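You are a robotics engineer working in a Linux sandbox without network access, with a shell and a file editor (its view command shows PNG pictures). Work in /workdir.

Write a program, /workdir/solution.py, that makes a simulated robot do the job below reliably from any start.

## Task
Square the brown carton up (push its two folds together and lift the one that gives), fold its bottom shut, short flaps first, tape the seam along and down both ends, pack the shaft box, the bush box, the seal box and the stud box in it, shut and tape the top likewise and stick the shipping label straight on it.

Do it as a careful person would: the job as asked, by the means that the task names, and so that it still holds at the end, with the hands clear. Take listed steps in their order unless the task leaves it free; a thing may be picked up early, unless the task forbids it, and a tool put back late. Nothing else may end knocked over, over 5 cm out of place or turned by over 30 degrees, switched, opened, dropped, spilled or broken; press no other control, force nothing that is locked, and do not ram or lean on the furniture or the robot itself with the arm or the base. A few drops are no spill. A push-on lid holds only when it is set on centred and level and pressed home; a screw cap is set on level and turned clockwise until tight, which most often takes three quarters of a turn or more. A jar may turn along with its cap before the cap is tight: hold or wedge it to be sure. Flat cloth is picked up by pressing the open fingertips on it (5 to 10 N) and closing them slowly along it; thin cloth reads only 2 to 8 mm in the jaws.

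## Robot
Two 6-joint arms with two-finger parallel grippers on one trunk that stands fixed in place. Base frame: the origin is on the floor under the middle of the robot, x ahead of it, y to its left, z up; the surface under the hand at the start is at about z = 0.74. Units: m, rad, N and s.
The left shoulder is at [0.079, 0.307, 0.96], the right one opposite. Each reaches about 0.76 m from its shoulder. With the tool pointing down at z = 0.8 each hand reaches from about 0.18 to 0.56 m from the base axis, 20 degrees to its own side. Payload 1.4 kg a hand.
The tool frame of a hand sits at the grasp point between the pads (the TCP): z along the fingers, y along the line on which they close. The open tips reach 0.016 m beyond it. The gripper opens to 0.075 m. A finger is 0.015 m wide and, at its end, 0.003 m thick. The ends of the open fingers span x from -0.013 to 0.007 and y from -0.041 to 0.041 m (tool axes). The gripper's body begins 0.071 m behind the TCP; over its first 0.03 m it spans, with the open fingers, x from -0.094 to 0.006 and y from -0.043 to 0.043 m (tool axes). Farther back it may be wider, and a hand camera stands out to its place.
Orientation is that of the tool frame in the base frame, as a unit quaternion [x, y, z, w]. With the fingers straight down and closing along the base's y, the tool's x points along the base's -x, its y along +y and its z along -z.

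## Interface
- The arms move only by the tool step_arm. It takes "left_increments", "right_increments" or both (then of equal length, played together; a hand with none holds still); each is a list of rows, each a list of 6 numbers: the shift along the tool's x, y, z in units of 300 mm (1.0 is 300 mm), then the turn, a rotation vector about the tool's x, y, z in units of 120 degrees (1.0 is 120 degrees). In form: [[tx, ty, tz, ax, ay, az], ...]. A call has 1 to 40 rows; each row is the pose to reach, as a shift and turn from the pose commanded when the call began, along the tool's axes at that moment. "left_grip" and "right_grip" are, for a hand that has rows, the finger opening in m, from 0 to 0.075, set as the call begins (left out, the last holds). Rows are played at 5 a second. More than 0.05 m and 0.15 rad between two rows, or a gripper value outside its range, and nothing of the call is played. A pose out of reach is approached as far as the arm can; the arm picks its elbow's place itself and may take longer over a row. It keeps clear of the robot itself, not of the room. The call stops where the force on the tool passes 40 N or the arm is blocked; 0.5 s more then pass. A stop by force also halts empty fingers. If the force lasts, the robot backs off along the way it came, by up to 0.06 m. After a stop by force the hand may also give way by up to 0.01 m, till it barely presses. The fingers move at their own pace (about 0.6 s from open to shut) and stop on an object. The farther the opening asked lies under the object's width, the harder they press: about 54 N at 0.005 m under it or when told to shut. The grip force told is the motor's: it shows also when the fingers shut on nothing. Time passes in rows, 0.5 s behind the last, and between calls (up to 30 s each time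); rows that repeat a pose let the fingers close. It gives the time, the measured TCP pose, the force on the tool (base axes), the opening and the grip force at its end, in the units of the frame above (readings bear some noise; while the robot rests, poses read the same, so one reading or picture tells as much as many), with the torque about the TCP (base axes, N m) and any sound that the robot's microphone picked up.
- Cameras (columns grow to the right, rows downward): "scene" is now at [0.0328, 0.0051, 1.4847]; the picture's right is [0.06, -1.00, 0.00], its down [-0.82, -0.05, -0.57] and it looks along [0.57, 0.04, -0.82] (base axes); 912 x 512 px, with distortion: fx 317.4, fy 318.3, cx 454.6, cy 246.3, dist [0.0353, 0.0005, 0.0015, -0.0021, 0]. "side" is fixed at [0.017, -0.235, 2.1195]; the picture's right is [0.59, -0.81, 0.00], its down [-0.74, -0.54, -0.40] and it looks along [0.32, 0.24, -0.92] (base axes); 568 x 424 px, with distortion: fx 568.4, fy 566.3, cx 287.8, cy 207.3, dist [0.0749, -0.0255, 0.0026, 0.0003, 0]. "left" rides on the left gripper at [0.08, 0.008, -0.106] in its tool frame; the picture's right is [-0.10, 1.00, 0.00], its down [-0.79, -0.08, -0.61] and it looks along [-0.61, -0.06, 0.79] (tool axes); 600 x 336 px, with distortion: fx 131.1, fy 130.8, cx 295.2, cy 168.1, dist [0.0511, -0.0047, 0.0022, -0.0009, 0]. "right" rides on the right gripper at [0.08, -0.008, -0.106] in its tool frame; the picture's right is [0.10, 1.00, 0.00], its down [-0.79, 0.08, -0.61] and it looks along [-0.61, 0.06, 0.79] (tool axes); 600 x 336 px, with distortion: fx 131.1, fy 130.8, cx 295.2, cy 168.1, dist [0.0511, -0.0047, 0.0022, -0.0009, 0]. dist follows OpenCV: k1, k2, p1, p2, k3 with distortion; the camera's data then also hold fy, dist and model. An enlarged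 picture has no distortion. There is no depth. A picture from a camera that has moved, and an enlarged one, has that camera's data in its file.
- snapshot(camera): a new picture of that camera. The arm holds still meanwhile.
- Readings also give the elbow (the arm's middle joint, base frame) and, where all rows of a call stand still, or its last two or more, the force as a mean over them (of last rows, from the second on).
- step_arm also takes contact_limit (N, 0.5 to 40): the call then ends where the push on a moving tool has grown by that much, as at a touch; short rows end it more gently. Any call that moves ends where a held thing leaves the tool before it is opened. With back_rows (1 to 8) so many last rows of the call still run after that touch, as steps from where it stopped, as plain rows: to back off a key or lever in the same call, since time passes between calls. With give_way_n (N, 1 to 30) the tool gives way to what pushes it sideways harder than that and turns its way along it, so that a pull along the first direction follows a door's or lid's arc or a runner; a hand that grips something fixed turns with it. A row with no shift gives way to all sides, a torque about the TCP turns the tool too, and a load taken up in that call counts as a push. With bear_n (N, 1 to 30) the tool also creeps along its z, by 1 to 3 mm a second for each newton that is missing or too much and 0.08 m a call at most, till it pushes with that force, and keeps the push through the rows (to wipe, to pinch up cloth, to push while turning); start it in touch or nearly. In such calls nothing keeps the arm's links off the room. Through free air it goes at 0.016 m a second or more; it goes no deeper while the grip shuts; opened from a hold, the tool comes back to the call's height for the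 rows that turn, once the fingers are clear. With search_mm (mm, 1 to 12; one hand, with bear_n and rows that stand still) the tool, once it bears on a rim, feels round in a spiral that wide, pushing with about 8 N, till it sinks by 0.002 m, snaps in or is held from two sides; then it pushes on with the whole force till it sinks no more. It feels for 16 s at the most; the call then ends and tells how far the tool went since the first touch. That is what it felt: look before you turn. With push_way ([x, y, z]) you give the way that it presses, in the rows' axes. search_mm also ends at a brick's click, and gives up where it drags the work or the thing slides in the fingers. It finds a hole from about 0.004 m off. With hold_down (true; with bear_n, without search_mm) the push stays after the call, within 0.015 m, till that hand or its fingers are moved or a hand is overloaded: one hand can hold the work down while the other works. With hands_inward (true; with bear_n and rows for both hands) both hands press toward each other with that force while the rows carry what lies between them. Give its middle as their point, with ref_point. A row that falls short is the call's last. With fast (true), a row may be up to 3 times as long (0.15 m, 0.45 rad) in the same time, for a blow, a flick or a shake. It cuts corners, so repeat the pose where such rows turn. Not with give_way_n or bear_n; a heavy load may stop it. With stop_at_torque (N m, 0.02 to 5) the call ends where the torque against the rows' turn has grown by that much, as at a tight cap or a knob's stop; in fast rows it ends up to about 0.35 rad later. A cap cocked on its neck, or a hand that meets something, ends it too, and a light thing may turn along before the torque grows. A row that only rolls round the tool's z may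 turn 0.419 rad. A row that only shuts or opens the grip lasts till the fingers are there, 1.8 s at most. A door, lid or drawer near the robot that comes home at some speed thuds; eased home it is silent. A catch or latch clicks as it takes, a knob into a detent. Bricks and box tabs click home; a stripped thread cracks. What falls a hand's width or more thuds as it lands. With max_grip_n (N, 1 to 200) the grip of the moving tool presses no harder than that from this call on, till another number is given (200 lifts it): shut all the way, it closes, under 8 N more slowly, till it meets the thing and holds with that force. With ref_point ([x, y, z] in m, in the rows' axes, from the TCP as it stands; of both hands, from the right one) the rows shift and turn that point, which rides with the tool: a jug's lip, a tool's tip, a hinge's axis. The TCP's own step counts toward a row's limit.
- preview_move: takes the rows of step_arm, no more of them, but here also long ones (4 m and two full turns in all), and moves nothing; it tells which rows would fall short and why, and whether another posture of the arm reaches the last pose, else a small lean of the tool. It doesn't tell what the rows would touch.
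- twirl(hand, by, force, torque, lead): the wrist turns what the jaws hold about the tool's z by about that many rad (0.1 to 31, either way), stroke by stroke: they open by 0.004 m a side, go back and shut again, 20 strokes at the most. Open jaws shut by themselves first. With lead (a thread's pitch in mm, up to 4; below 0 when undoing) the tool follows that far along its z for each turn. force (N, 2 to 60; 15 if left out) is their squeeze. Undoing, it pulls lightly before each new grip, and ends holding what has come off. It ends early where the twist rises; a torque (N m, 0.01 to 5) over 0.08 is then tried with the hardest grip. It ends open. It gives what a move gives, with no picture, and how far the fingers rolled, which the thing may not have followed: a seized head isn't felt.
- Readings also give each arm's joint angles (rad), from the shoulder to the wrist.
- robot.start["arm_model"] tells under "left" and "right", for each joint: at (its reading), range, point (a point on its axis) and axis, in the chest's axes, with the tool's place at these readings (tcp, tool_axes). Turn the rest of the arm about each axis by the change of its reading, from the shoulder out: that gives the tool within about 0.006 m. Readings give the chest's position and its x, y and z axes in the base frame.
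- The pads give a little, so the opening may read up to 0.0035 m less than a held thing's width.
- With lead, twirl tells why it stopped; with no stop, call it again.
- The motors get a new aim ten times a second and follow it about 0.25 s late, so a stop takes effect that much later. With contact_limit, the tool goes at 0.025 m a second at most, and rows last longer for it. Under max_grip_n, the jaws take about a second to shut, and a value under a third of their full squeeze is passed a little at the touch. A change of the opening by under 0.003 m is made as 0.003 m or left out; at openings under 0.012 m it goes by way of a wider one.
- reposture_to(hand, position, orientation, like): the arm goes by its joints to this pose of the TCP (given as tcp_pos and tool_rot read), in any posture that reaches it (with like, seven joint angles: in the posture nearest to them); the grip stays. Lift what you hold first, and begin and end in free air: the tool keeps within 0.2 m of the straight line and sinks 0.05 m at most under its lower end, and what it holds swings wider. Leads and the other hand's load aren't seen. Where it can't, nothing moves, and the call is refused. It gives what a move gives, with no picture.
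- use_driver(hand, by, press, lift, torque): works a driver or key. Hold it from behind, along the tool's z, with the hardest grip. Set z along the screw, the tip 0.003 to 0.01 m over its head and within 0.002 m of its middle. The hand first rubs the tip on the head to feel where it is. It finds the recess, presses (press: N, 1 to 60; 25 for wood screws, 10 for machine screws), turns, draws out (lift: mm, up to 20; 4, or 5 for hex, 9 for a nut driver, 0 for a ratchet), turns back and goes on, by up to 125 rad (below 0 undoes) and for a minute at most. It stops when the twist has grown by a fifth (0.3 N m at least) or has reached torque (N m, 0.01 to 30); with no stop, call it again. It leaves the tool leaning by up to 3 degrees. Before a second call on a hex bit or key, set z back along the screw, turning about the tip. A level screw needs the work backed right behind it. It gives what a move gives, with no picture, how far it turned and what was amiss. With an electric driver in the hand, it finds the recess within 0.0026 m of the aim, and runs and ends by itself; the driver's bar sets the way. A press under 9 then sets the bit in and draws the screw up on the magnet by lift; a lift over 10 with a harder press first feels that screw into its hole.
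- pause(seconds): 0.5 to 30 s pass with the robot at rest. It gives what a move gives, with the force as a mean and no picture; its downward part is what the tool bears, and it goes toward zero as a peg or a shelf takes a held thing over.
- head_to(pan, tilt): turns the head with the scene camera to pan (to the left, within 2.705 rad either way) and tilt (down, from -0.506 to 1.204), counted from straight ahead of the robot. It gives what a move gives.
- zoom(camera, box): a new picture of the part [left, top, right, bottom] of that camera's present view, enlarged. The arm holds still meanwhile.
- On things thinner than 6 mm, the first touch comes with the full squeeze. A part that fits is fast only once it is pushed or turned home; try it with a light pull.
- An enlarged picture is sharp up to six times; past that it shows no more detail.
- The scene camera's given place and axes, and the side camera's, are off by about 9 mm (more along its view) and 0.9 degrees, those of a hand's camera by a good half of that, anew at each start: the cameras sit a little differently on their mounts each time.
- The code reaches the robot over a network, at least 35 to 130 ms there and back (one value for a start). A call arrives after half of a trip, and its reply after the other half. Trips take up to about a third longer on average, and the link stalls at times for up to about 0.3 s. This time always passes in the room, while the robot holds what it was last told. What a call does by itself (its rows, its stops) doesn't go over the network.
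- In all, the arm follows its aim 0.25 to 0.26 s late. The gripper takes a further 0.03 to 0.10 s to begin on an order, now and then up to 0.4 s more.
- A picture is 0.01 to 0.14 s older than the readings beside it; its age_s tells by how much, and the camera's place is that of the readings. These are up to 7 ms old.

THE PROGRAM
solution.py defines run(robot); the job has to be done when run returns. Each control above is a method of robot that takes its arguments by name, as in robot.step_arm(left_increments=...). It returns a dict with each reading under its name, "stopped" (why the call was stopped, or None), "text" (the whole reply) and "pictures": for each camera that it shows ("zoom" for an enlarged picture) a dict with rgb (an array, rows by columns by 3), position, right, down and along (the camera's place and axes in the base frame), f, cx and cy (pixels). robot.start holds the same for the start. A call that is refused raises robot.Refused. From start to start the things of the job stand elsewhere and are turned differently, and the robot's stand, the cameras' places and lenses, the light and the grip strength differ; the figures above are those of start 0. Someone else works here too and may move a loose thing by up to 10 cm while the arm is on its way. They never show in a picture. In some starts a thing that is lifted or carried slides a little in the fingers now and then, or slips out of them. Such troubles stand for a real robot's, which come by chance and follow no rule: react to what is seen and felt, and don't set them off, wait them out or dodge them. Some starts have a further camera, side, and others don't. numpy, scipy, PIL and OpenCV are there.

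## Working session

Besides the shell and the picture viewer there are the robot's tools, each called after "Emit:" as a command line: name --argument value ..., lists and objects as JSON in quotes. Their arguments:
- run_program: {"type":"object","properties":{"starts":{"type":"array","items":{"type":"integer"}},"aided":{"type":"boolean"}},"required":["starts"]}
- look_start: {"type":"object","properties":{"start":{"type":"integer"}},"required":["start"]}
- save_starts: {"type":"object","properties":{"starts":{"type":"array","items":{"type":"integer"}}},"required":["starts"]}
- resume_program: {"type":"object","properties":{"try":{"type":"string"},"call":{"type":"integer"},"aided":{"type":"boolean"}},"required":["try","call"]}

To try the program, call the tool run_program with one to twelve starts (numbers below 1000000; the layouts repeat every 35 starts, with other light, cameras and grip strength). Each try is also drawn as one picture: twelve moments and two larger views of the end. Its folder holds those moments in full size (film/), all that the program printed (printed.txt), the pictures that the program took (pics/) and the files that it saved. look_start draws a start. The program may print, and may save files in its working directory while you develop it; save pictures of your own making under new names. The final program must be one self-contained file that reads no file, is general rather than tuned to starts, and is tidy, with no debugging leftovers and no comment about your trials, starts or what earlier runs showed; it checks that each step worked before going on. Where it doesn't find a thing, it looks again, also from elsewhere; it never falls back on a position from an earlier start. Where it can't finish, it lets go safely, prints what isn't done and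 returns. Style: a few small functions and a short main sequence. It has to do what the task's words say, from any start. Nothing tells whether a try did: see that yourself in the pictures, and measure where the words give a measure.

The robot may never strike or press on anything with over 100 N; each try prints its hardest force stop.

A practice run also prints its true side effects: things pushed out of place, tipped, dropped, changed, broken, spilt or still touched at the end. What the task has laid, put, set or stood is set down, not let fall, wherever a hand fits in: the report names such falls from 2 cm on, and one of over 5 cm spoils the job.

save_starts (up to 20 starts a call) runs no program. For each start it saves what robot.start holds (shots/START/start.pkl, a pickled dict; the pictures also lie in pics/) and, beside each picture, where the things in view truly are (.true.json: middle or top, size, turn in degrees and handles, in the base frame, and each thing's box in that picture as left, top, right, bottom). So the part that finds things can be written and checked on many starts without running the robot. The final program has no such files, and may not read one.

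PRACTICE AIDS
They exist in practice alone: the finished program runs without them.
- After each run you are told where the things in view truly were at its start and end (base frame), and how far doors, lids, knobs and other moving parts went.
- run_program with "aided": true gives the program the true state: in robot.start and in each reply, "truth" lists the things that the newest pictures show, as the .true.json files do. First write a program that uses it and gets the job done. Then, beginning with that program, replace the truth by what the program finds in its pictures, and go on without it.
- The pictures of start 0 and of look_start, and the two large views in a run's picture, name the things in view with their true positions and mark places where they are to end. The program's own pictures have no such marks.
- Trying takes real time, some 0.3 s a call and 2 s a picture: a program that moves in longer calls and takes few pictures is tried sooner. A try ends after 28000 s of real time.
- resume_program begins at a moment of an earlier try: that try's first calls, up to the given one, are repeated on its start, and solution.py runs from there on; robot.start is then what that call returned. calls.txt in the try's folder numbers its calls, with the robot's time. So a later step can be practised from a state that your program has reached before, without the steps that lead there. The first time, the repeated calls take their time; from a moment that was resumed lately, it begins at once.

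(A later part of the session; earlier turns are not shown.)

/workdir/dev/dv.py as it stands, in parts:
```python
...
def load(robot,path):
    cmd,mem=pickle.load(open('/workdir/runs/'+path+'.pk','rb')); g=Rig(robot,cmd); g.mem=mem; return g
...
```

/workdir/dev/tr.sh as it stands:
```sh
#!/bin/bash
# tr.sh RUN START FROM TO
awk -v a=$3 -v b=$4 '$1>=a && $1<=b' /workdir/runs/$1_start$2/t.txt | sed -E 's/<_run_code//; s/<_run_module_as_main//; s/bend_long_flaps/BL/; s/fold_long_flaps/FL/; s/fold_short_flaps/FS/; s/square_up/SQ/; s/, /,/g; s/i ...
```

```bash
cd /workdir && sed -n 1048,1122p src/e_job.py; ls runs | tail -30; ls runs/081_start40; nproc; free -g
```

```text
def stick_label(rig):
    place_finished(rig)
    places = label_places(rig.places['carton'])
    plan = label_plan(rig, places, 0.008) or label_plan(rig, places, -0.002)
    if not plan:
        raise Trouble('the label cannot be brought to the carton')
    cost, pitch, skew, roll, P, slope, R = plan
    log('label plan', cost, pitch, skew, roll, P[:3, 3], yaw_of(P), slope)
    take_label(rig, pitch, skew, roll)
    aimed = P
    rig.load['right'] = np.array([[0, 0, 0.04, 0.035]])
    rig.travel('right', P @ label_grasp(slope, skew, roll, up=0.09), step=0.025)
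    rig.load['right'] = NOTHING
    for _ in range(4):
        rig.track({'right': [aimed @ label_grasp(slope, skew, roll, up=up) for up in (0.05, 0.012)]}, cap=3, step=0.01)
        lies = find_laid_label(rig, P)
        log('label lies', lies[:2, 3] - P[:2, 3], wrap(yaw_of(lies) - yaw_of(P)))
        if gap(lies, P)[0] < 0.005 and gap(lies, P)[1] < 0.025:
            break
        aimed = P @ np.linalg.inv(lies) @ aimed
        rig.move({'right': moved(rig.told['right'], 0.04 * Z)})
    rig.travel('left', tip(put(P, [0.045, 0, 0.03]), R), 0)
    press_label(rig, lies, R, (0.045, 0.025, 0.008))
    rig.grip('right', 0.012)
    rig.move({'right': [moved(rig.told['right'], 0.004 * Z - 0.04 * P[:3, 0]), moved(rig.told['right'], 0.05 * Z - 0.06 * P[:3, 0])]}, 0.008)
    rig.retire('right')
    rig.shift(left=0.015 * Z)
    press_label(rig, lies, R, (-0.012, -0.03, -0.047))
    rig.shift(left=0.05 * Z)
    rig.retire('left')
    lies = find_laid_label(rig, P)
    log('label ends', lies[:2, 3] - P[:2, 3], wrap(yaw_of(lies) - yaw_of(P)))
    if not near(lies, P, 0.03, 8):
        raise Trouble('the label sits askew')


STEPS = (
    ('looking over the table', survey),
    ('readying the tape gun', ready_gun),
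    ('clearing the table', lambda rig: (choose_places(rig), place_flat(rig))),
    ('squaring the carton', square_up),
    ('turning it bottom up', lambda rig: turn_over(rig, 1, 'lying', 'bottom open')),
    ('folding the short bottom flaps', lambda rig: fold_short_flaps(rig, 'bottom')),
    ('folding the long bottom flaps', lambda rig: fold_long_flaps(rig, 'bottom')),
    ('taping the bottom', lambda rig: tape(rig, 'bottom')),
    ('turning it upright', upend),
    *((f'packing the {name}', lambda rig, name=name: pack(rig, name)) for name in BOXES),
    ('folding the short top flaps', lambda rig: fold_short_flaps(rig, 'top')),
    ('folding the long top flaps', lambda rig: fold_long_flaps(rig, 'top')),
    ('taping the top', lambda rig: tape(rig, 'top')),
    ('sticking the label on', stick_label),
    ('putting the tape gun back', return_gun),
)


def let_go(rig):
    """Sets down what a hand still holds where it was taken from, and takes the hands aside."""
    try:
        for hand, name in list(rig.holds.items()):
            set_down(rig, hand, rig.places[name])
        rig.withdraw()
    except (Trouble, rig.robot.Refused) as trouble:
        print(f'The hands could not be taken clear: {trouble}.')


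def run(robot):
    rig = Rig(robot)
    for number, (_, step) in enumerate(STEPS):
        try:
            step(rig)
        except (Trouble, robot.Refused) as trouble:
            print(f'Gave up: {trouble}. Not done: ' + ', '.join(name for name, _ in STEPS[number:]) + '.')
            return let_go(rig)
    print('The carton is packed, taped and labelled.')
077_start19
077_start2
077_start3
078_start1
078_start10
078_start12
078_start14
078_start19
078_start21
078_start24
078_start26
078_start34
078_start4
078_start7
078_start8
079_start34
080_start52
080_start53
081_start35
081_start39
081_start40
081_start41
081_start42
081_start44
081_start47
081_start48
081_start53
081_start56
081_start61
081_start69
calls.txt
cases.pk
film
film.png
o.txt
pics
printed.txt
solution.py
steps.pk
t.txt
2
               total        used        free      shared  buff/cache   available
Mem:               3           0           3           0           0           3
Swap:              0           0           0
```

```bash
cd /workdir && for s in 48 61; do echo "=== $s"; grep -v '   match' runs/081_start$s/o.txt | awk '/^== 7 /{p=1} p' | cut -c1-220 | grep -v '^roll\|roller' | head -60; done
```

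```text
=== 48
== 7 taping the bottom: call 242 t 407 cpu 31 real 1732
gun (0.369 -0.506 75) 0 off [ 0.2 -1.6  0.   0. ]
has_moved gun False 2
carton bottom ajar (0.475 -0.064 65) 0.876 88 off [1.4 2.9 0.  1.1] {'far': 54, 'right': 99, 'near': 52, 'left': 92} [91, 103, 55, 54]
hold -0.0029288980861043004 [  0.712   0.065 -11.007] bbf=90 bw=92 fbf=88 lbf=92 lw=88 rbf=99
held (0.474 -0.064 66) off [4.6 1.8 0.  0.8]
hold -0.006424701116757189 [ -1.122   0.292 -12.15 ] bbf=90 bw=92 fbf=89 lbf=92 lw=88 rbf=99 rw=88
held (0.475 -0.062 65) off [5.2 0.5 0.  1.4]
seam 13 0
taped 2 1 bbf=90 bw=92 fbf=89 lbf=92 lw=88 rbf=99
carton bottom shut (0.500 -0.069 74) 0.876 88 off [0.4 3.4 0.  0.4] {'far': 90, 'right': 99, 'near': 89, 'left': 92} []
taped share 1.0 {'far': 90.4, 'right': 98.6, 'near': 89.0, 'left': 91.7}
== 8 turning it upright: call 335 t 527 cpu 39 real 2452
carton bottom shut (0.500 -0.069 74) 0.876 88 off [0.5 3.5 0.  0.4] {'far': 90, 'right': 99, 'near': 89, 'left': 92} []
carton bottom shut (0.437 0.074 23) 0.876 88 off [-0.8  2.5  0.   1.4] {'far': 90, 'right': 99, 'near': 89, 'left': 92} []
carton bottom shut (0.439 0.074 22) 0.876 88 off [-0.3  0.9  0.   1.2] {'far': 90, 'right': 99, 'near': 89, 'left': 92} []
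carton bottom shut (0.441 0.076 22) 0.876 88 off [-1.1  1.2  0.   1.3] {'far': 90, 'right': 99, 'near': 89, 'left': 91} []
carton bottom shut (0.440 0.077 22) 0.876 88 off [-0.6  0.3  0.   1.4] {'far': 90, 'right': 99, 'near': 89, 'left': 91} []
carton bottom shut (0.440 0.077 22) 0.876 88 off [-0.5  0.3  0.   1.5] {'far': 90, 'right': 99, 'near': 89, 'left': 91} []
turn 2 -0.05706218173964981 {'right': -90, 'left': -90}
Traceback (most recent call last):
  File "solution.py", line 2427, in run
    try: step(rig)
         ~~~~^^^^^
  File "solution.py", line 2048, in upend
    turn_over(rig, 2, 'bottom shut', 'tipped')
    ~~~~~~~~~^^^^^^^^^^^^^^^^^^^^^^^^^^^^^^^^^
  File "solution.py", line 1661, in turn_over
    raise Trouble('the carton stands where it cannot be turned')
<run_path>.Trouble: the carton stands where it cannot be turned

=== 61
== 7 taping the bottom: call 235 t 424 cpu 30 real 1782
gun (0.376 -0.628 72) 0 off [-0.5 -2.   0.   1. ]
has_moved gun False 2
carton bottom ajar (0.480 -0.063 65) 0.876 88 off [0.2 1.  0.  0.8] {'far': 54, 'near': 53, 'left': 96, 'right': 100} [94, 102, 55, 54]
hold -0.0014589712203307817 [  1.01   -0.104 -11.514] bbf=90 bw=92 fbf=90 lbf=96 lw=88 rbf=100
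held (0.479 -0.064 65) off [ 6.5 -0.5  0.   1. ]
hold -0.004369676502666727 [ -0.853   0.288 -12.624] bbf=90 bw=92 fbf=90 lbf=96 lw=88 rbf=100
held (0.480 -0.063 65) off [5.3 0.  0.  0.9]
seam 10 0
taped 1 1 bbf=90 bw=92 fbf=90 lbf=96 lw=88 rbf=100
carton bottom shut (0.499 -0.062 72) 0.876 88 off [4.  0.5 0.  1.1] {'far': 90, 'near': 90, 'left': 96, 'right': 100} []
taped share 1.0 {'far': 90.5, 'near': 90.3, 'left': 95.9, 'right': 99.9}
== 8 turning it upright: call 331 t 554 cpu 37 real 2551
carton bottom shut (0.499 -0.062 72) 0.876 88 off [4.4 0.4 0.  1.2] {'far': 90, 'near': 90, 'left': 96, 'right': 100} []
carton bottom shut (0.410 -0.004 7) 0.876 88 off [-1.3  1.9  0.   1.5] {'far': 90, 'near': 90, 'left': 96, 'right': 100} []
carton bottom shut (0.412 -0.003 6) 0.876 88 off [-0.  -1.   0.   1.3] {'far': 90, 'near': 90, 'left': 96, 'right': 100} []
carton bottom shut (0.412 -0.003 6) 0.876 88 off [-0.2 -1.   0.   1.1] {'far': 90, 'near': 90, 'left': 96, 'right': 100} []
turn 2 -0.011567383649562338 {'right': -75, 'left': -75}
 turning (array([-0.001, -0.   ,  0.16 ]), 88, 'axis', array([ 0.005, -0.041,  0.999]), [array([-0.004,  0.119, -0.008]), array([ 0.   , -0.122, -0.009])])
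 turning (array([ 0.001, -0.   ,  0.183]), 88, 'axis', array([-0.755, -0.098,  0.649]), [array([-0.003,  0.118, -0.003]), array([ 0.005, -0.124, -0.006])])
 turning (array([ 0.003, -0.001,  0.119]), 88, 'axis', array([-0.993, -0.11 ,  0.05 ]), [array([-0.002,  0.118, -0.006]), array([ 0.01 , -0.124,  0.003])])
 turning (array([ 0.004, -0.   ,  0.092]), 88, 'axis', array([-0.994, -0.11 ,  0.02 ]), [array([-0.001,  0.118, -0.004]), array([ 0.01 , -0.124,  0.006])])
carton tipped (0.424 0.000 6) 0.829 88 off [-1.9  7.1  0.   0.1] {} []
turn 3 -0.006786519393781096 {'right': -60, 'left': -75}
  STOP 362 stopped in row 23 (right hand): the arm was blocked (forearm on something outside); the commanded po []
  STOP 364 stopped in row 3 (right hand): the arm was blocked (forearm on something outside); the commanded pos []
  STOP 366 stopped in row 3 (right hand): the arm was blocked (forearm on something outside); the commanded pos []
Traceback (most recent call last):
  File "solution.py", line 2427, in run
    try: step(rig)
         ~~~~^^^^^
  File "solution.py", line 2049, in upend
    turn_over(rig, 3, 'tipped', 'top open')
    ~~~~~~~~~^^^^^^^^^^^^^^^^^^^^^^^^^^^^^^
  File "solution.py", line 1668, in turn_over
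    rig.travel(hand, T, TURNS[number][3])
    ~~~~~~~~~~^^^^^^^^^^^^^^^^^^^^^^^^^^^
  File "solution.py", line 450, in travel
    raise Trouble('an arm was stopped on its way')
<run_path>.Trouble: an arm was stopped on its way
```

```bash
cd /workdir && dev/tr.sh 081 48 335 400 200; echo; dev/tr.sh 081 61 331 400 200; for s in 53 40 47 42 69 48 35 56 61 44 41 39; do python3 - <<EOF
import pickle,numpy as np
st=pickle.load(open('runs/081_start$s/steps.pk','rb')); s=pickle.loads(st[max(st)])
f=lambda T:f'({T[0,3]:.3f} {T[1,3]:.3f} {np.degrees(np.arctan2(T[1,0],T[0,0])):.0f})'
print($s, $s%35, 'edge',round(s['table'][0][0,3]-s['table'][1][0],3), {k:f(s['places'][k]) for k in ('station','bench','squaring','bottom taping','top taping','feeder','gun home') if k in s['places']})
EOF
done
```

```text
337 533 travel<drag<slide_shut C[500,-69,876]/74/0 bbf=90 bw=92 fbf=89 lbf=92 rbf=99 L[2,104,231]F[0,-1,0]o0
338 539 travel<drag<slide_shut C[501,-68,876]/74/0 bbf=90 bw=92 fbf=89 lbf=92 rbf=99 R[3,-98,234]F[0,-1,-1]o0
339 540 track<drag<slide_shut C[501,-68,876]/74/0 bbf=90 bw=92 fbf=89 lbf=92 rbf=99 L[0,102,201]F[0,0,0]o0 R[1,-99,196]F[0,0,1]o0
340 541 drag<slide_shut<upend C[502,-68,876]/75/0 bbf=90 bw=92 fbf=89 lbf=92 rbf=99 L[1,103,191]F[0,0,0]o0 R[2,-99,195]F[1,0,-1]o0
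341 548 drag<slide_shut<upend C[438,74,876]/23/0 bbf=90 bw=92 fbf=89 lbf=92 rbf=99 L[34,128,178]F[1,0,-1]o0 R[0,-88,193]F[-1,3,-6]o0
342 550 shift<drag<slide_shut C[437,74,876]/23/0 bbf=90 bw=92 fbf=89 lbf=92 rbf=99 L[35,127,225]F[0,0,1]o0 R[1,-90,242]F[0,0,0]o0
344 552 travel<drag<slide_shut C[437,74,876]/23/0 bbf=90 bw=92 fbf=89 lbf=92 rbf=99 L[-1,104,230]F[0,0,0]o0
345 553 travel<drag<slide_shut C[437,74,876]/23/0 bbf=90 bw=92 fbf=89 lbf=92 rbf=99 R[2,-97,232]F[0,0,0]o0
346 554 track<drag<slide_shut C[437,74,876]/23/0 bbf=90 bw=92 fbf=89 lbf=92 rbf=99 L[-1,103,204]F[0,0,-1]o0 R[0,-97,199]F[0,0,1]o0
347 555 drag<slide_shut<upend C[437,74,876]/23/0 bbf=90 bw=92 fbf=89 lbf=92 rbf=99 L[-2,103,193]F[0,-1,-1]o0 R[2,-97,193]F[0,0,-1]o0
348 558 drag<slide_shut<upend C[439,74,876]/22/0 bbf=90 bw=92 fbf=89 lbf=92 rbf=99 L[57,117,185]F[0,0,0]o0 R[1,-95,191]F[0,2,-5]o0
349 560 shift<drag<slide_shut C[439,74,876]/22/0 bbf=90 bw=92 fbf=89 lbf=92 rbf=99 L[56,116,230]F[0,1,2]o0 R[1,-97,242]F[0,0,0]o0
351 562 travel<drag<slide_shut C[439,74,876]/22/0 bbf=90 bw=92 fbf=89 lbf=92 rbf=99 L[0,100,228]F[-1,0,1]o0
352 563 travel<drag<slide_shut C[439,74,876]/22/0 bbf=90 bw=92 fbf=89 lbf=92 rbf=99 R[1,-99,226]F[0,0,1]o0
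353 564 track<drag<slide_shut C[439,74,876]/22/0 bbf=90 bw=92 fbf=89 lbf=92 rbf=99 L[-1,101,202]F[0,0,0]o0 R[0,-100,198]F[0,0,1]o0
354 565 drag<slide_shut<upend C[440,75,876]/22/0 bbf=90 bw=92 fbf=89 lbf=92 rbf=99 L[-3,101,192]F[0,0,-1]o0 R[0,-99,193]F[0,0,-1]o0
355 568 drag<slide_shut<upend C[441,76,876]/22/0 bbf=90 bw=92 fbf=89 lbf=91 rbf=99 L[57,120,186]F[0,0,0]o0 R[-2,-95,192]F[0,3,-6]o0
356 570 shift<drag<slide_shut C[441,76,876]/22/0 bbf=90 bw=92 fbf=89 lbf=91 rbf=99 L[57,120,231]F[-1,0,2]o0 R[-4,-98,245]F[0,1,-1]o0
358 572 travel<drag<slide_shut C[441,76,876]/22/0 bbf=90 bw=92 fbf=89 lbf=91 rbf=99 L[-1,102,228]F[-1,0,1]o0
359 573 travel<drag<slide_shut C[441,76,876]/22/0 bbf=90 bw=92 fbf=89 lbf=91 rbf=99 R[-1,-99,232]F[1,0,-1]o0
360 574 track<drag<slide_shut C[441,76,876]/22/0 bbf=90 bw=92 fbf=89 lbf=91 rbf=99 L[-3,103,201]F[0,0,0]o0 R[0,-99,198]F[0,0,1]o0
361 575 drag<slide_shut<upend C[441,76,876]/22/0 bbf=90 bw=92 fbf=89 lbf=91 rbf=99 L[-2,102,191]F[0,0,-1]o0 R[0,-99,193]F[1,0,-1]o0
362 578 drag<slide_shut<upend C[440,77,876]/22/0 bbf=90 bw=92 fbf=89 lbf=91 rbf=99 L[65,118,187]F[0,0,0]o0 R[-2,-95,192]F[0,3,-5]o0
363 580 shift<drag<slide_shut C[440,77,876]/22/0 bbf=90 bw=92 fbf=89 lbf=91 rbf=99 L[65,118,234]F[0,0,1]o0 R[-2,-97,245]F[0,0,-1]o0
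367 585 travel<retire<withdraw C[440,77,876]/22/0 bbf=90 bw=92 fbf=89 lbf=91 rbf=99 L[-19,602,243]F[0,0,1]o0
368 590 travel<retire<withdraw C[440,77,876]/22/0  R[-483,-573,242]F[0,0,1]o0

333 561 travel<drag<slide_shut C[499,-62,876]/72/0 bbf=90 bw=92 fbf=90 lbf=96 rbf=100 L[-1,97,234]F[0,0,-1]o0
334 566 travel<drag<slide_shut C[499,-61,876]/72/0 bbf=90 bw=92 fbf=90 lbf=96 rbf=100 R[1,-104,232]F[0,0,-1]o0
335 567 track<drag<slide_shut C[500,-61,876]/72/0 bbf=90 bw=92 fbf=90 lbf=96 rbf=100 L[-4,97,202]F[0,0,0]o0 R[1,-105,199]F[0,0,1]o0
336 568 drag<slide_shut<upend C[501,-62,876]/74/0 bbf=90 bw=92 fbf=90 lbf=96 rbf=100 L[-1,99,190]F[0,0,0]o0 R[1,-104,196]F[0,0,-1]o0
337 575 drag<slide_shut<upend C[410,-4,876]/7/0 bbf=90 bw=92 fbf=90 lbf=96 rbf=100 L[12,106,188]F[3,1,-6]o0 R[-5,-92,194]F[-3,1,-7]o0
338 577 shift<drag<slide_shut C[410,-4,876]/7/0 bbf=90 bw=92 fbf=90 lbf=96 rbf=100 L[10,106,234]F[0,1,1]o0 R[-5,-94,240]F[-1,0,1]o0
340 578 travel<drag<slide_shut C[410,-4,876]/7/0 bbf=90 bw=92 fbf=90 lbf=96 rbf=100 L[-3,101,230]F[0,0,0]o0
341 580 travel<drag<slide_shut C[410,-4,876]/7/0 bbf=90 bw=92 fbf=90 lbf=96 rbf=100 R[1,-99,230]F[0,0,0]o0
342 581 track<drag<slide_shut C[410,-4,876]/7/0 bbf=90 bw=92 fbf=90 lbf=96 rbf=100 L[-4,101,204]F[0,0,-1]o0 R[1,-99,206]F[1,0,-2]o0
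343 582 drag<slide_shut<upend C[410,-4,876]/7/0 bbf=90 bw=92 fbf=90 lbf=96 rbf=100 L[-3,102,194]F[0,0,-2]o0 R[1,-99,193]F[1,0,-1]o0
344 586 drag<slide_shut<upend C[412,-3,876]/6/0 bbf=90 bw=92 fbf=90 lbf=96 rbf=100 L[45,105,189]F[1,0,-1]o0 R[0,-97,193]F[-1,1,-5]o0
345 588 shift<drag<slide_shut C[412,-3,876]/6/0 bbf=90 bw=92 fbf=90 lbf=96 rbf=100 L[45,105,235]F[-1,0,1]o0 R[0,-100,240]F[0,0,1]o0
348 596 travel<turn_over<upend C[412,-3,876]/6/0 bbf=90 bw=92 fbf=90 lbf=96 rbf=100 L[18,141,133]F[-1,1,0]o49
349 602 travel<turn_over<upend C[412,-3,876]/6/0 bbf=90 bw=92 fbf=90 lbf=96 rbf=100 R[27,-140,145]F[0,-1,-3]o50
350 604 turn_over<upend C[412,-3,876]/6/0 bbf=90 bw=92 fbf=90 lbf=96 rbf=100 L[16,121,130]F[0,0,0]o49 R[23,-124,139]F[1,1,-2]o50
352 606 turn_over<upend C[411,-4,900]/7/2 bbf=90 bw=92 fbf=90 lbf=96 rbf=100 L[15,120,159]F[1,-5,0]o50 R[22,-122,158]F[-2,6,2]o50
353 609 turn_over<upend C[417,-2,923]/6/50 bbf=90 bw=92 fbf=90 lbf=95 rbf=100 L[15,118,198]F[1,-5,0]o50 R[11,-124,196]F[0,7,0]o50
354 613 turn_over<upend C[423,0,859]/6/88 bbf=90 bw=92 fbf=90 lbf=94 rbf=99 L[7,118,133]F[1,-5,1]o50 R[-6,-124,142]F[0,8,-2]o50
356 614 turn_over<upend C[424,0,832]/6/89 bbf=90 bw=92 fbf=90 lbf=94 rbf=99 L[8,118,105]F[0,-5,1]o50 R[-8,-123,115]F[0,7,-3]o50
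357 616 turn_over<upend C[424,0,829]/6/90 bbf=90 bw=92 fbf=90 lbf=94 rbf=98 L[12,121,107]F[0,1,0]o49 R[-9,-125,112]F[0,1,-1]o50
358 617 turn_over<upend C[424,0,829]/6/90 bbf=90 bw=92 fbf=90 lbf=94 rbf=98 L[14,153,104]F[0,1,1]o49 R[-16,-155,104]F[1,0,1]o50
361 622 travel<turn_over<upend C[424,0,829]/6/90 bbf=90 bw=92 fbf=90 lbf=94 rbf=98 L[18,148,96]F[0,0,0]o35
362 629 travel<turn_over<upend C[424,0,829]/6/90 bbf=90 bw=92 fbf=90 lbf=94 rbf=98 R[15,-170,138]F[24,24,-21]o35   stopped in row 23 (right hand): the arm was blocked (forearm on someth
364 631 travel<turn_over<upend C[424,0,829]/6/90 bbf=90 bw=92 fbf=90 lbf=94 rbf=98 R[12,-168,137]F[23,23,-21]o35   stopped in row 3 (right hand): the arm was blocked (forearm on somethi
366 633 travel<turn_over<upend C[424,0,829]/6/90 bbf=90 bw=92 fbf=90 lbf=94 rbf=98 R[10,-168,136]F[23,23,-21]o35 ship[578,-398,815]/-98/0  stopped in row 3 (right hand): the arm was blocked (forearm o
368 635 shift<withdraw<let_go C[424,0,829]/6/90 bbf=90 bw=92 lbf=94 rbf=98 L[18,148,145]F[0,0,0]o35
369 636 shift<withdraw<let_go C[424,0,829]/6/90 bbf=90 bw=92 lbf=94 rbf=98 R[11,-168,181]F[-2,0,2]o35
371 642 travel<retire<withdraw C[424,1,830]/6/90 bbf=90 bw=92 fbf=90 lbf=94 rbf=98 L[-157,649,241]F[0,0,2]o35
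373 648 travel<retire<withdraw C[424,1,830]/6/90  R[-284,-605,242]F[0,0,1]o35
53 18 edge 0.192 {'station': '(0.450 0.030 4)', 'bench': '(0.450 0.030 4)', 'squaring': '(0.380 0.150 11)', 'bottom taping': '(0.420 -0.090 53)', 'top taping': '(0.450 -0.030 53)', 'feeder': '(0.343 -0.411 -0)', 'gun home': '(0.381 -0.252 2)'}
40 5 edge 0.272 {'station': '(0.480 0.060 8)', 'bench': '(0.480 0.060 8)', 'squaring': '(0.420 0.150 11)', 'bottom taping': '(0.450 -0.060 60)', 'top taping': '(0.510 0.060 67)', 'feeder': '(0.418 -0.421 26)', 'gun home': '(0.559 -0.250 4)'}
47 12 edge 0.192 {'station': '(0.420 0.030 5)', 'bench': '(0.420 0.030 5)', 'squaring': '(0.380 0.150 11)', 'bottom taping': '(0.420 -0.090 53)', 'top taping': '(0.450 -0.030 53)', 'feeder': '(0.284 -0.387 -34)', 'gun home': '(0.475 -0.166 -9)'}
42 7 edge 0.272 {'station': '(0.450 0.000 0)', 'bench': '(0.450 0.000 0)', 'squaring': '(0.480 0.060 5)', 'bottom taping': '(0.450 -0.060 60)', 'top taping': '(0.510 0.060 67)', 'feeder': '(0.440 -0.511 0)', 'gun home': '(0.478 -0.352 2)'}
69 34 edge 0.224 {'station': '(0.420 0.120 15)', 'bench': '(0.420 0.080 0)', 'squaring': '(0.380 0.180 17)', 'bottom taping': '(0.420 -0.060 53)', 'top taping': '(0.510 0.060 67)', 'feeder': '(0.494 -0.322 27)', 'gun home': '(0.395 -0.146 0)'}
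48 13 edge 0.324 {'station': '(0.450 0.090 13)', 'bench': '(0.450 0.090 13)', 'squaring': '(0.420 0.150 11)', 'bottom taping': '(0.480 -0.060 67)', 'top taping': '(0.510 0.060 67)', 'feeder': '(0.580 -0.351 23)', 'gun home': '(0.589 -0.170 -4)'}
35 0 edge 0.272 {'station': '(0.450 0.120 14)', 'bench': '(0.450 0.080 0)', 'squaring': '(0.400 0.150 11)', 'bottom taping': '(0.450 -0.060 60)', 'top taping': '(0.480 0.000 60)', 'feeder': '(0.463 -0.352 -29)', 'gun home': '(0.501 -0.157 14)'}
56 21 edge 0.368 {'station': '(0.450 0.000 0)', 'bench': '(0.450 0.000 0)', 'squaring': '(0.460 0.120 5)', 'bottom taping': '(0.510 0.000 60)', 'top taping': '(0.510 -0.060 53)', 'feeder': '(0.583 -0.433 34)', 'gun home': '(0.629 -0.237 14)'}
61 26 edge 0.324 {'station': '(0.420 0.000 0)', 'bench': '(0.420 0.000 0)', 'squaring': '(0.420 0.150 11)', 'bottom taping': '(0.480 -0.060 67)', 'top taping': '(0.510 0.060 67)', 'feeder': '(0.602 -0.404 -8)', 'gun home': '(0.545 -0.218 2)'}
44 9 edge 0.224 {'station': '(0.450 0.000 0)', 'bench': '(0.450 0.000 0)', 'squaring': '(0.400 0.060 11)', 'bottom taping': '(0.420 -0.090 53)', 'top taping': '(0.480 0.000 60)', 'feeder': '(0.391 -0.461 -0)', 'gun home': '(0.428 -0.301 2)'}
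41 6 edge 0.192 {'station': '(0.480 0.030 4)', 'bench': '(0.480 0.030 4)', 'squaring': '(0.400 0.150 11)', 'bottom taping': '(0.420 -0.090 53)', 'top taping': '(0.450 -0.030 53)', 'feeder': '(0.329 -0.377 22)', 'gun home': '(0.464 -0.200 8)'}
39 4 edge 0.224 {'station': '(0.450 0.000 0)', 'bench': '(0.450 0.000 0)', 'squaring': '(0.400 0.060 11)', 'bottom taping': '(0.420 -0.090 53)', 'top taping': '(0.420 -0.090 45)', 'feeder': '(0.515 -0.466 24)', 'gun home': '(0.436 -0.275 6)'}
```

```bash
cd /workdir && sed -n 360,366p runs/081_start61/calls.txt | cut -c1-400; cat runs/081_start61/printed.txt | head -30; ls runs/081_start61/film runs/081_start61/pics | head -40; ls runs/081_start61/pics | wc -l
```

```text
360 617.5 s zoom
361 621.5 s step_arm
362 628.9 s step_arm
363 629.8 s reposture_to
364 630.9 s step_arm
365 631.7 s reposture_to
366 632.8 s step_arm
runs/081_start61/film:
00_0s.png
01_15s.png
02_17s.png
03_56s.png
04_86s.png
05_129s.png
06_171s.png
07_260s.png
08_351s.png
09_485s.png
10_575s.png
11_648s.png

runs/081_start61/pics:
000_left.json
000_left.png
000_right.json
000_right.png
000_scene.json
000_scene.png
000_side.json
000_side.png
007_scene.json
007_scene.png
009_scene.json
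009_scene.png
010_scene.json
010_scene.png
011_zoom.json
011_zoom.png
012_scene.json
012_scene.png
013_zoom.json
013_zoom.png
014_scene.json
014_scene.png
015_zoom.json
015_zoom.png
016_scene.json
250
```

View /workdir/runs/081_start61/fail8.png

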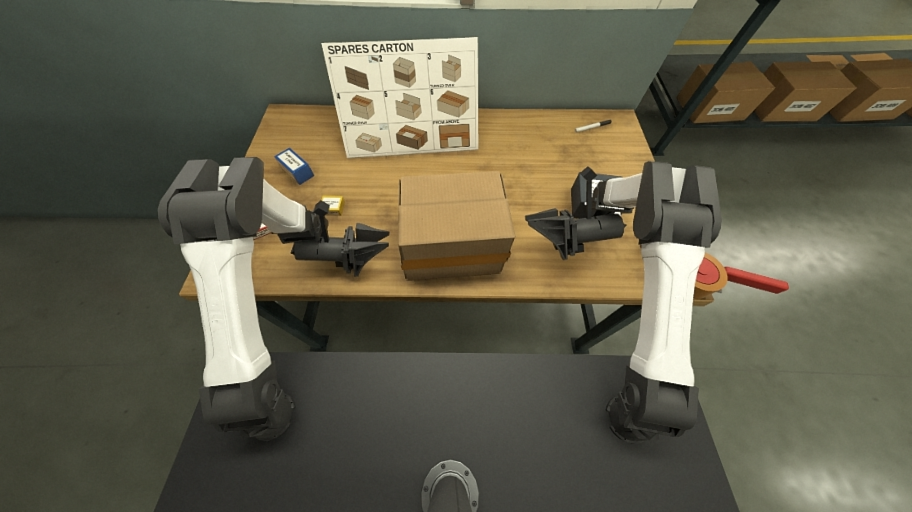

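```bash
cd /workdir && for s in 39 44 53; do echo "=== $s"; grep -v '   match' runs/081_start$s/o.txt | awk '/^== 13 /{p=1} /^== 15/{p=0} p' | cut -c1-200 | grep -v '^roll\|roller\|~~~\|\^^^' | awk '/^ bend/{printf "%s/%s ",$2,$3; next} {print}' | head -40; done
```

```text
=== 39
== 13 folding the short top flaps: call 489 t 770 cpu 56 real 3588
carton top open (0.470 -0.002 -1) 0.793 89 off [-1.4 -2.6  0.  -1.3] {'left': 1, 'near': -1, 'far': 0, 'right': 1} [2, 4, 1, 40]
  VISION BAD flap near 492
-5/-1 9/4 23/9 34/4 48/0 62/3 76/1 90/2 104/3 118/1 132/-1 146/0 155/-3 0/3 14/9 25/0 39/2 53/0 67/0 70/1 carton top open (0.521 -0.016 -27) 0.792 89 off [-1.1 -0.7  0.  -0.9] {'left': 102, 'near': 1, 'far': 0, 'right': 64} [105, 67, 1, 1]
57/0 71/1 85/4 99/1 113/1 127/1 141/3 155/1 0/1 14/8 26/10 37/-1 51/2 65/6 70/5 carton top open (0.537 -0.025 -34) 0.792 89 off [-2.  -0.8  0.  -1.4] {'left': 102, 'near': 32, 'far': 0, 'right': 87} [107, 85, 2, 34]
== 14 folding the long top flaps: call 560 t 920 cpu 63 real 4394
carton top open (0.537 -0.025 -34) 0.792 89 off [-1.5 -0.2  0.  -1.7] {'left': 102, 'near': 32, 'far': 0, 'right': 87} [108, 92, 2, 34]
carton top open (0.537 -0.025 -34) 0.792 89 off [-1.5 -0.3  0.  -1.7] {'left': 102, 'near': 32, 'far': 0, 'right': 87} [108, 92, 2, 34]
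Traceback (most recent call last):
  File "solution.py", line 2427, in run
    try: step(rig)
  File "solution.py", line 2363, in <lambda>
    ('folding the long top flaps', lambda rig: fold_long_flaps(rig, 'top')),
  File "solution.py", line 1826, in fold_long_flaps
    C = swing_to(rig, end, rig.places[end + ' taping'])
  File "solution.py", line 1782, in swing_to
    rig.travel('left', moved(poses[0], 0.04 * Z), 0.07)
  File "solution.py", line 434, in travel
    raise Trouble('a place is out of reach')
<run_path>.Trouble: a place is out of reach

=== 44
== 13 folding the short top flaps: call 523 t 826 cpu 62 real 3697
carton top open (0.451 -0.011 9) 0.792 88 off [ 0.5 -3.1  0.  -0.8] {'left': 1, 'far': 0, 'near': -2, 'right': -1} [114, 1, -1, 0]
  VISION BAD flap left 524
carton top open (0.451 -0.011 9) 0.792 88 off [-0.3  1.5  0.  -0.8] {'left': 1, 'far': 0, 'near': -2, 'right': -1} [100, 0, 1, -2]
  VISION BAD flap left 527
carton top open (0.452 -0.003 3) 0.792 88 off [ 0.1  0.5  0.  -0.5] {'left': 1, 'far': 0, 'near': -2, 'right': -1} [92, 0, 2, 0]
  VISION BAD flap left 541
-5/-1 9/3 23/7 36/4 50/1 64/2 78/2 92/3 106/3 120/1 134/0 148/0 155/-3 0/2 14/6 28/0 42/1 56/0 70/-1 carton top open (0.508 -0.013 -24) 0.792 88 off [ 0.6 -1.6  0.  -1.5] {'left': 100, 'far': 0, 'near': 1, 'right': 76} [104, 83, 2, 0]
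== 14 folding the long top flaps: call 580 t 937 cpu 70 real 4225
carton top open (0.508 -0.013 -24) 0.792 88 off [ 0.  -1.6  0.  -1.4] {'left': 100, 'far': 0, 'near': 1, 'right': 76} [103, 82, 2, 0]
carton top open (0.508 -0.013 -24) 0.792 88 off [ 0.4 -1.4  0.  -1.4] {'left': 100, 'far': 0, 'near': 1, 'right': 76} [105, 83, 2, 0]
Traceback (most recent call last):
  File "solution.py", line 2427, in run
    try: step(rig)
  File "solution.py", line 2363, in <lambda>
    ('folding the long top flaps', lambda rig: fold_long_flaps(rig, 'top')),
  File "solution.py", line 1826, in fold_long_flaps
    C = swing_to(rig, end, rig.places[end + ' taping'])
  File "solution.py", line 1782, in swing_to
    rig.travel('left', moved(poses[0], 0.04 * Z), 0.07)
  File "solution.py", line 434, in travel
    raise Trouble('a place is out of reach')
<run_path>.Trouble: a place is out of reach

=== 53
== 13 folding the short top flaps: call 526 t 795 cpu 60 real 3693
carton top open (0.458 0.025 3) 0.792 88 off [ 3.9 -2.2  0.  -1.4] {'left': 1, 'far': 0, 'right': -1, 'near': -1} [1, 1, 2, -3]
-5/-1 9/4 23/7 36/2 50/1 64/3 78/2 92/3 106/2 120/2 134/1 148/-1 155/-2 0/3 14/8 26/2 40/-1 54/-1 68/-2 70/0 carton top open (0.517 0.013 -26) 0.792 88 off [ 3.8 -1.9  0.  -1.4] {'left': 97, 'far': 0, 'right': 61, 'near': 1} [97, 67, 1, 0]
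57/0 71/3 85/2 99/3 113/1 127/-4 141/0 155/0 155/-1 0/3 14/9 25/5 39/1 53/3 67/7 70/6 carton top open (0.545 -0.003 -37) 0.792 88 off [ 2.6 -1.4  0.  -1.7] {'left': 97, 'far': 0, 'right': 88, 'near': 26} [100, 89, 1, 27]
== 14 folding the long top flaps: call 598 t 948 cpu 67 real 4511
carton top open (0.545 -0.003 -37) 0.792 88 off [ 2.6 -1.8  0.  -1.8] {'left': 97, 'far': 0, 'right': 88, 'near': 26} [101, 89, 1, 28]
carton top open (0.545 -0.003 -37) 0.792 88 off [ 2.6 -1.7  0.  -1.8] {'left': 97, 'far': 0, 'right': 88, 'near': 26} [100, 89, 1, 27]
Traceback (most recent call last):
  File "solution.py", line 2427, in run
    try: step(rig)
  File "solution.py", line 2363, in <lambda>
    ('folding the long top flaps', lambda rig: fold_long_flaps(rig, 'top')),
  File "solution.py", line 1826, in fold_long_flaps
    C = swing_to(rig, end, rig.places[end + ' taping'])
  File "solution.py", line 1782, in swing_to
    rig.travel('left', moved(poses[0], 0.04 * Z), 0.07)
  File "solution.py", line 434, in travel
    raise Trouble('a place is out of reach')
<run_path>.Trouble: a place is out of reach
```

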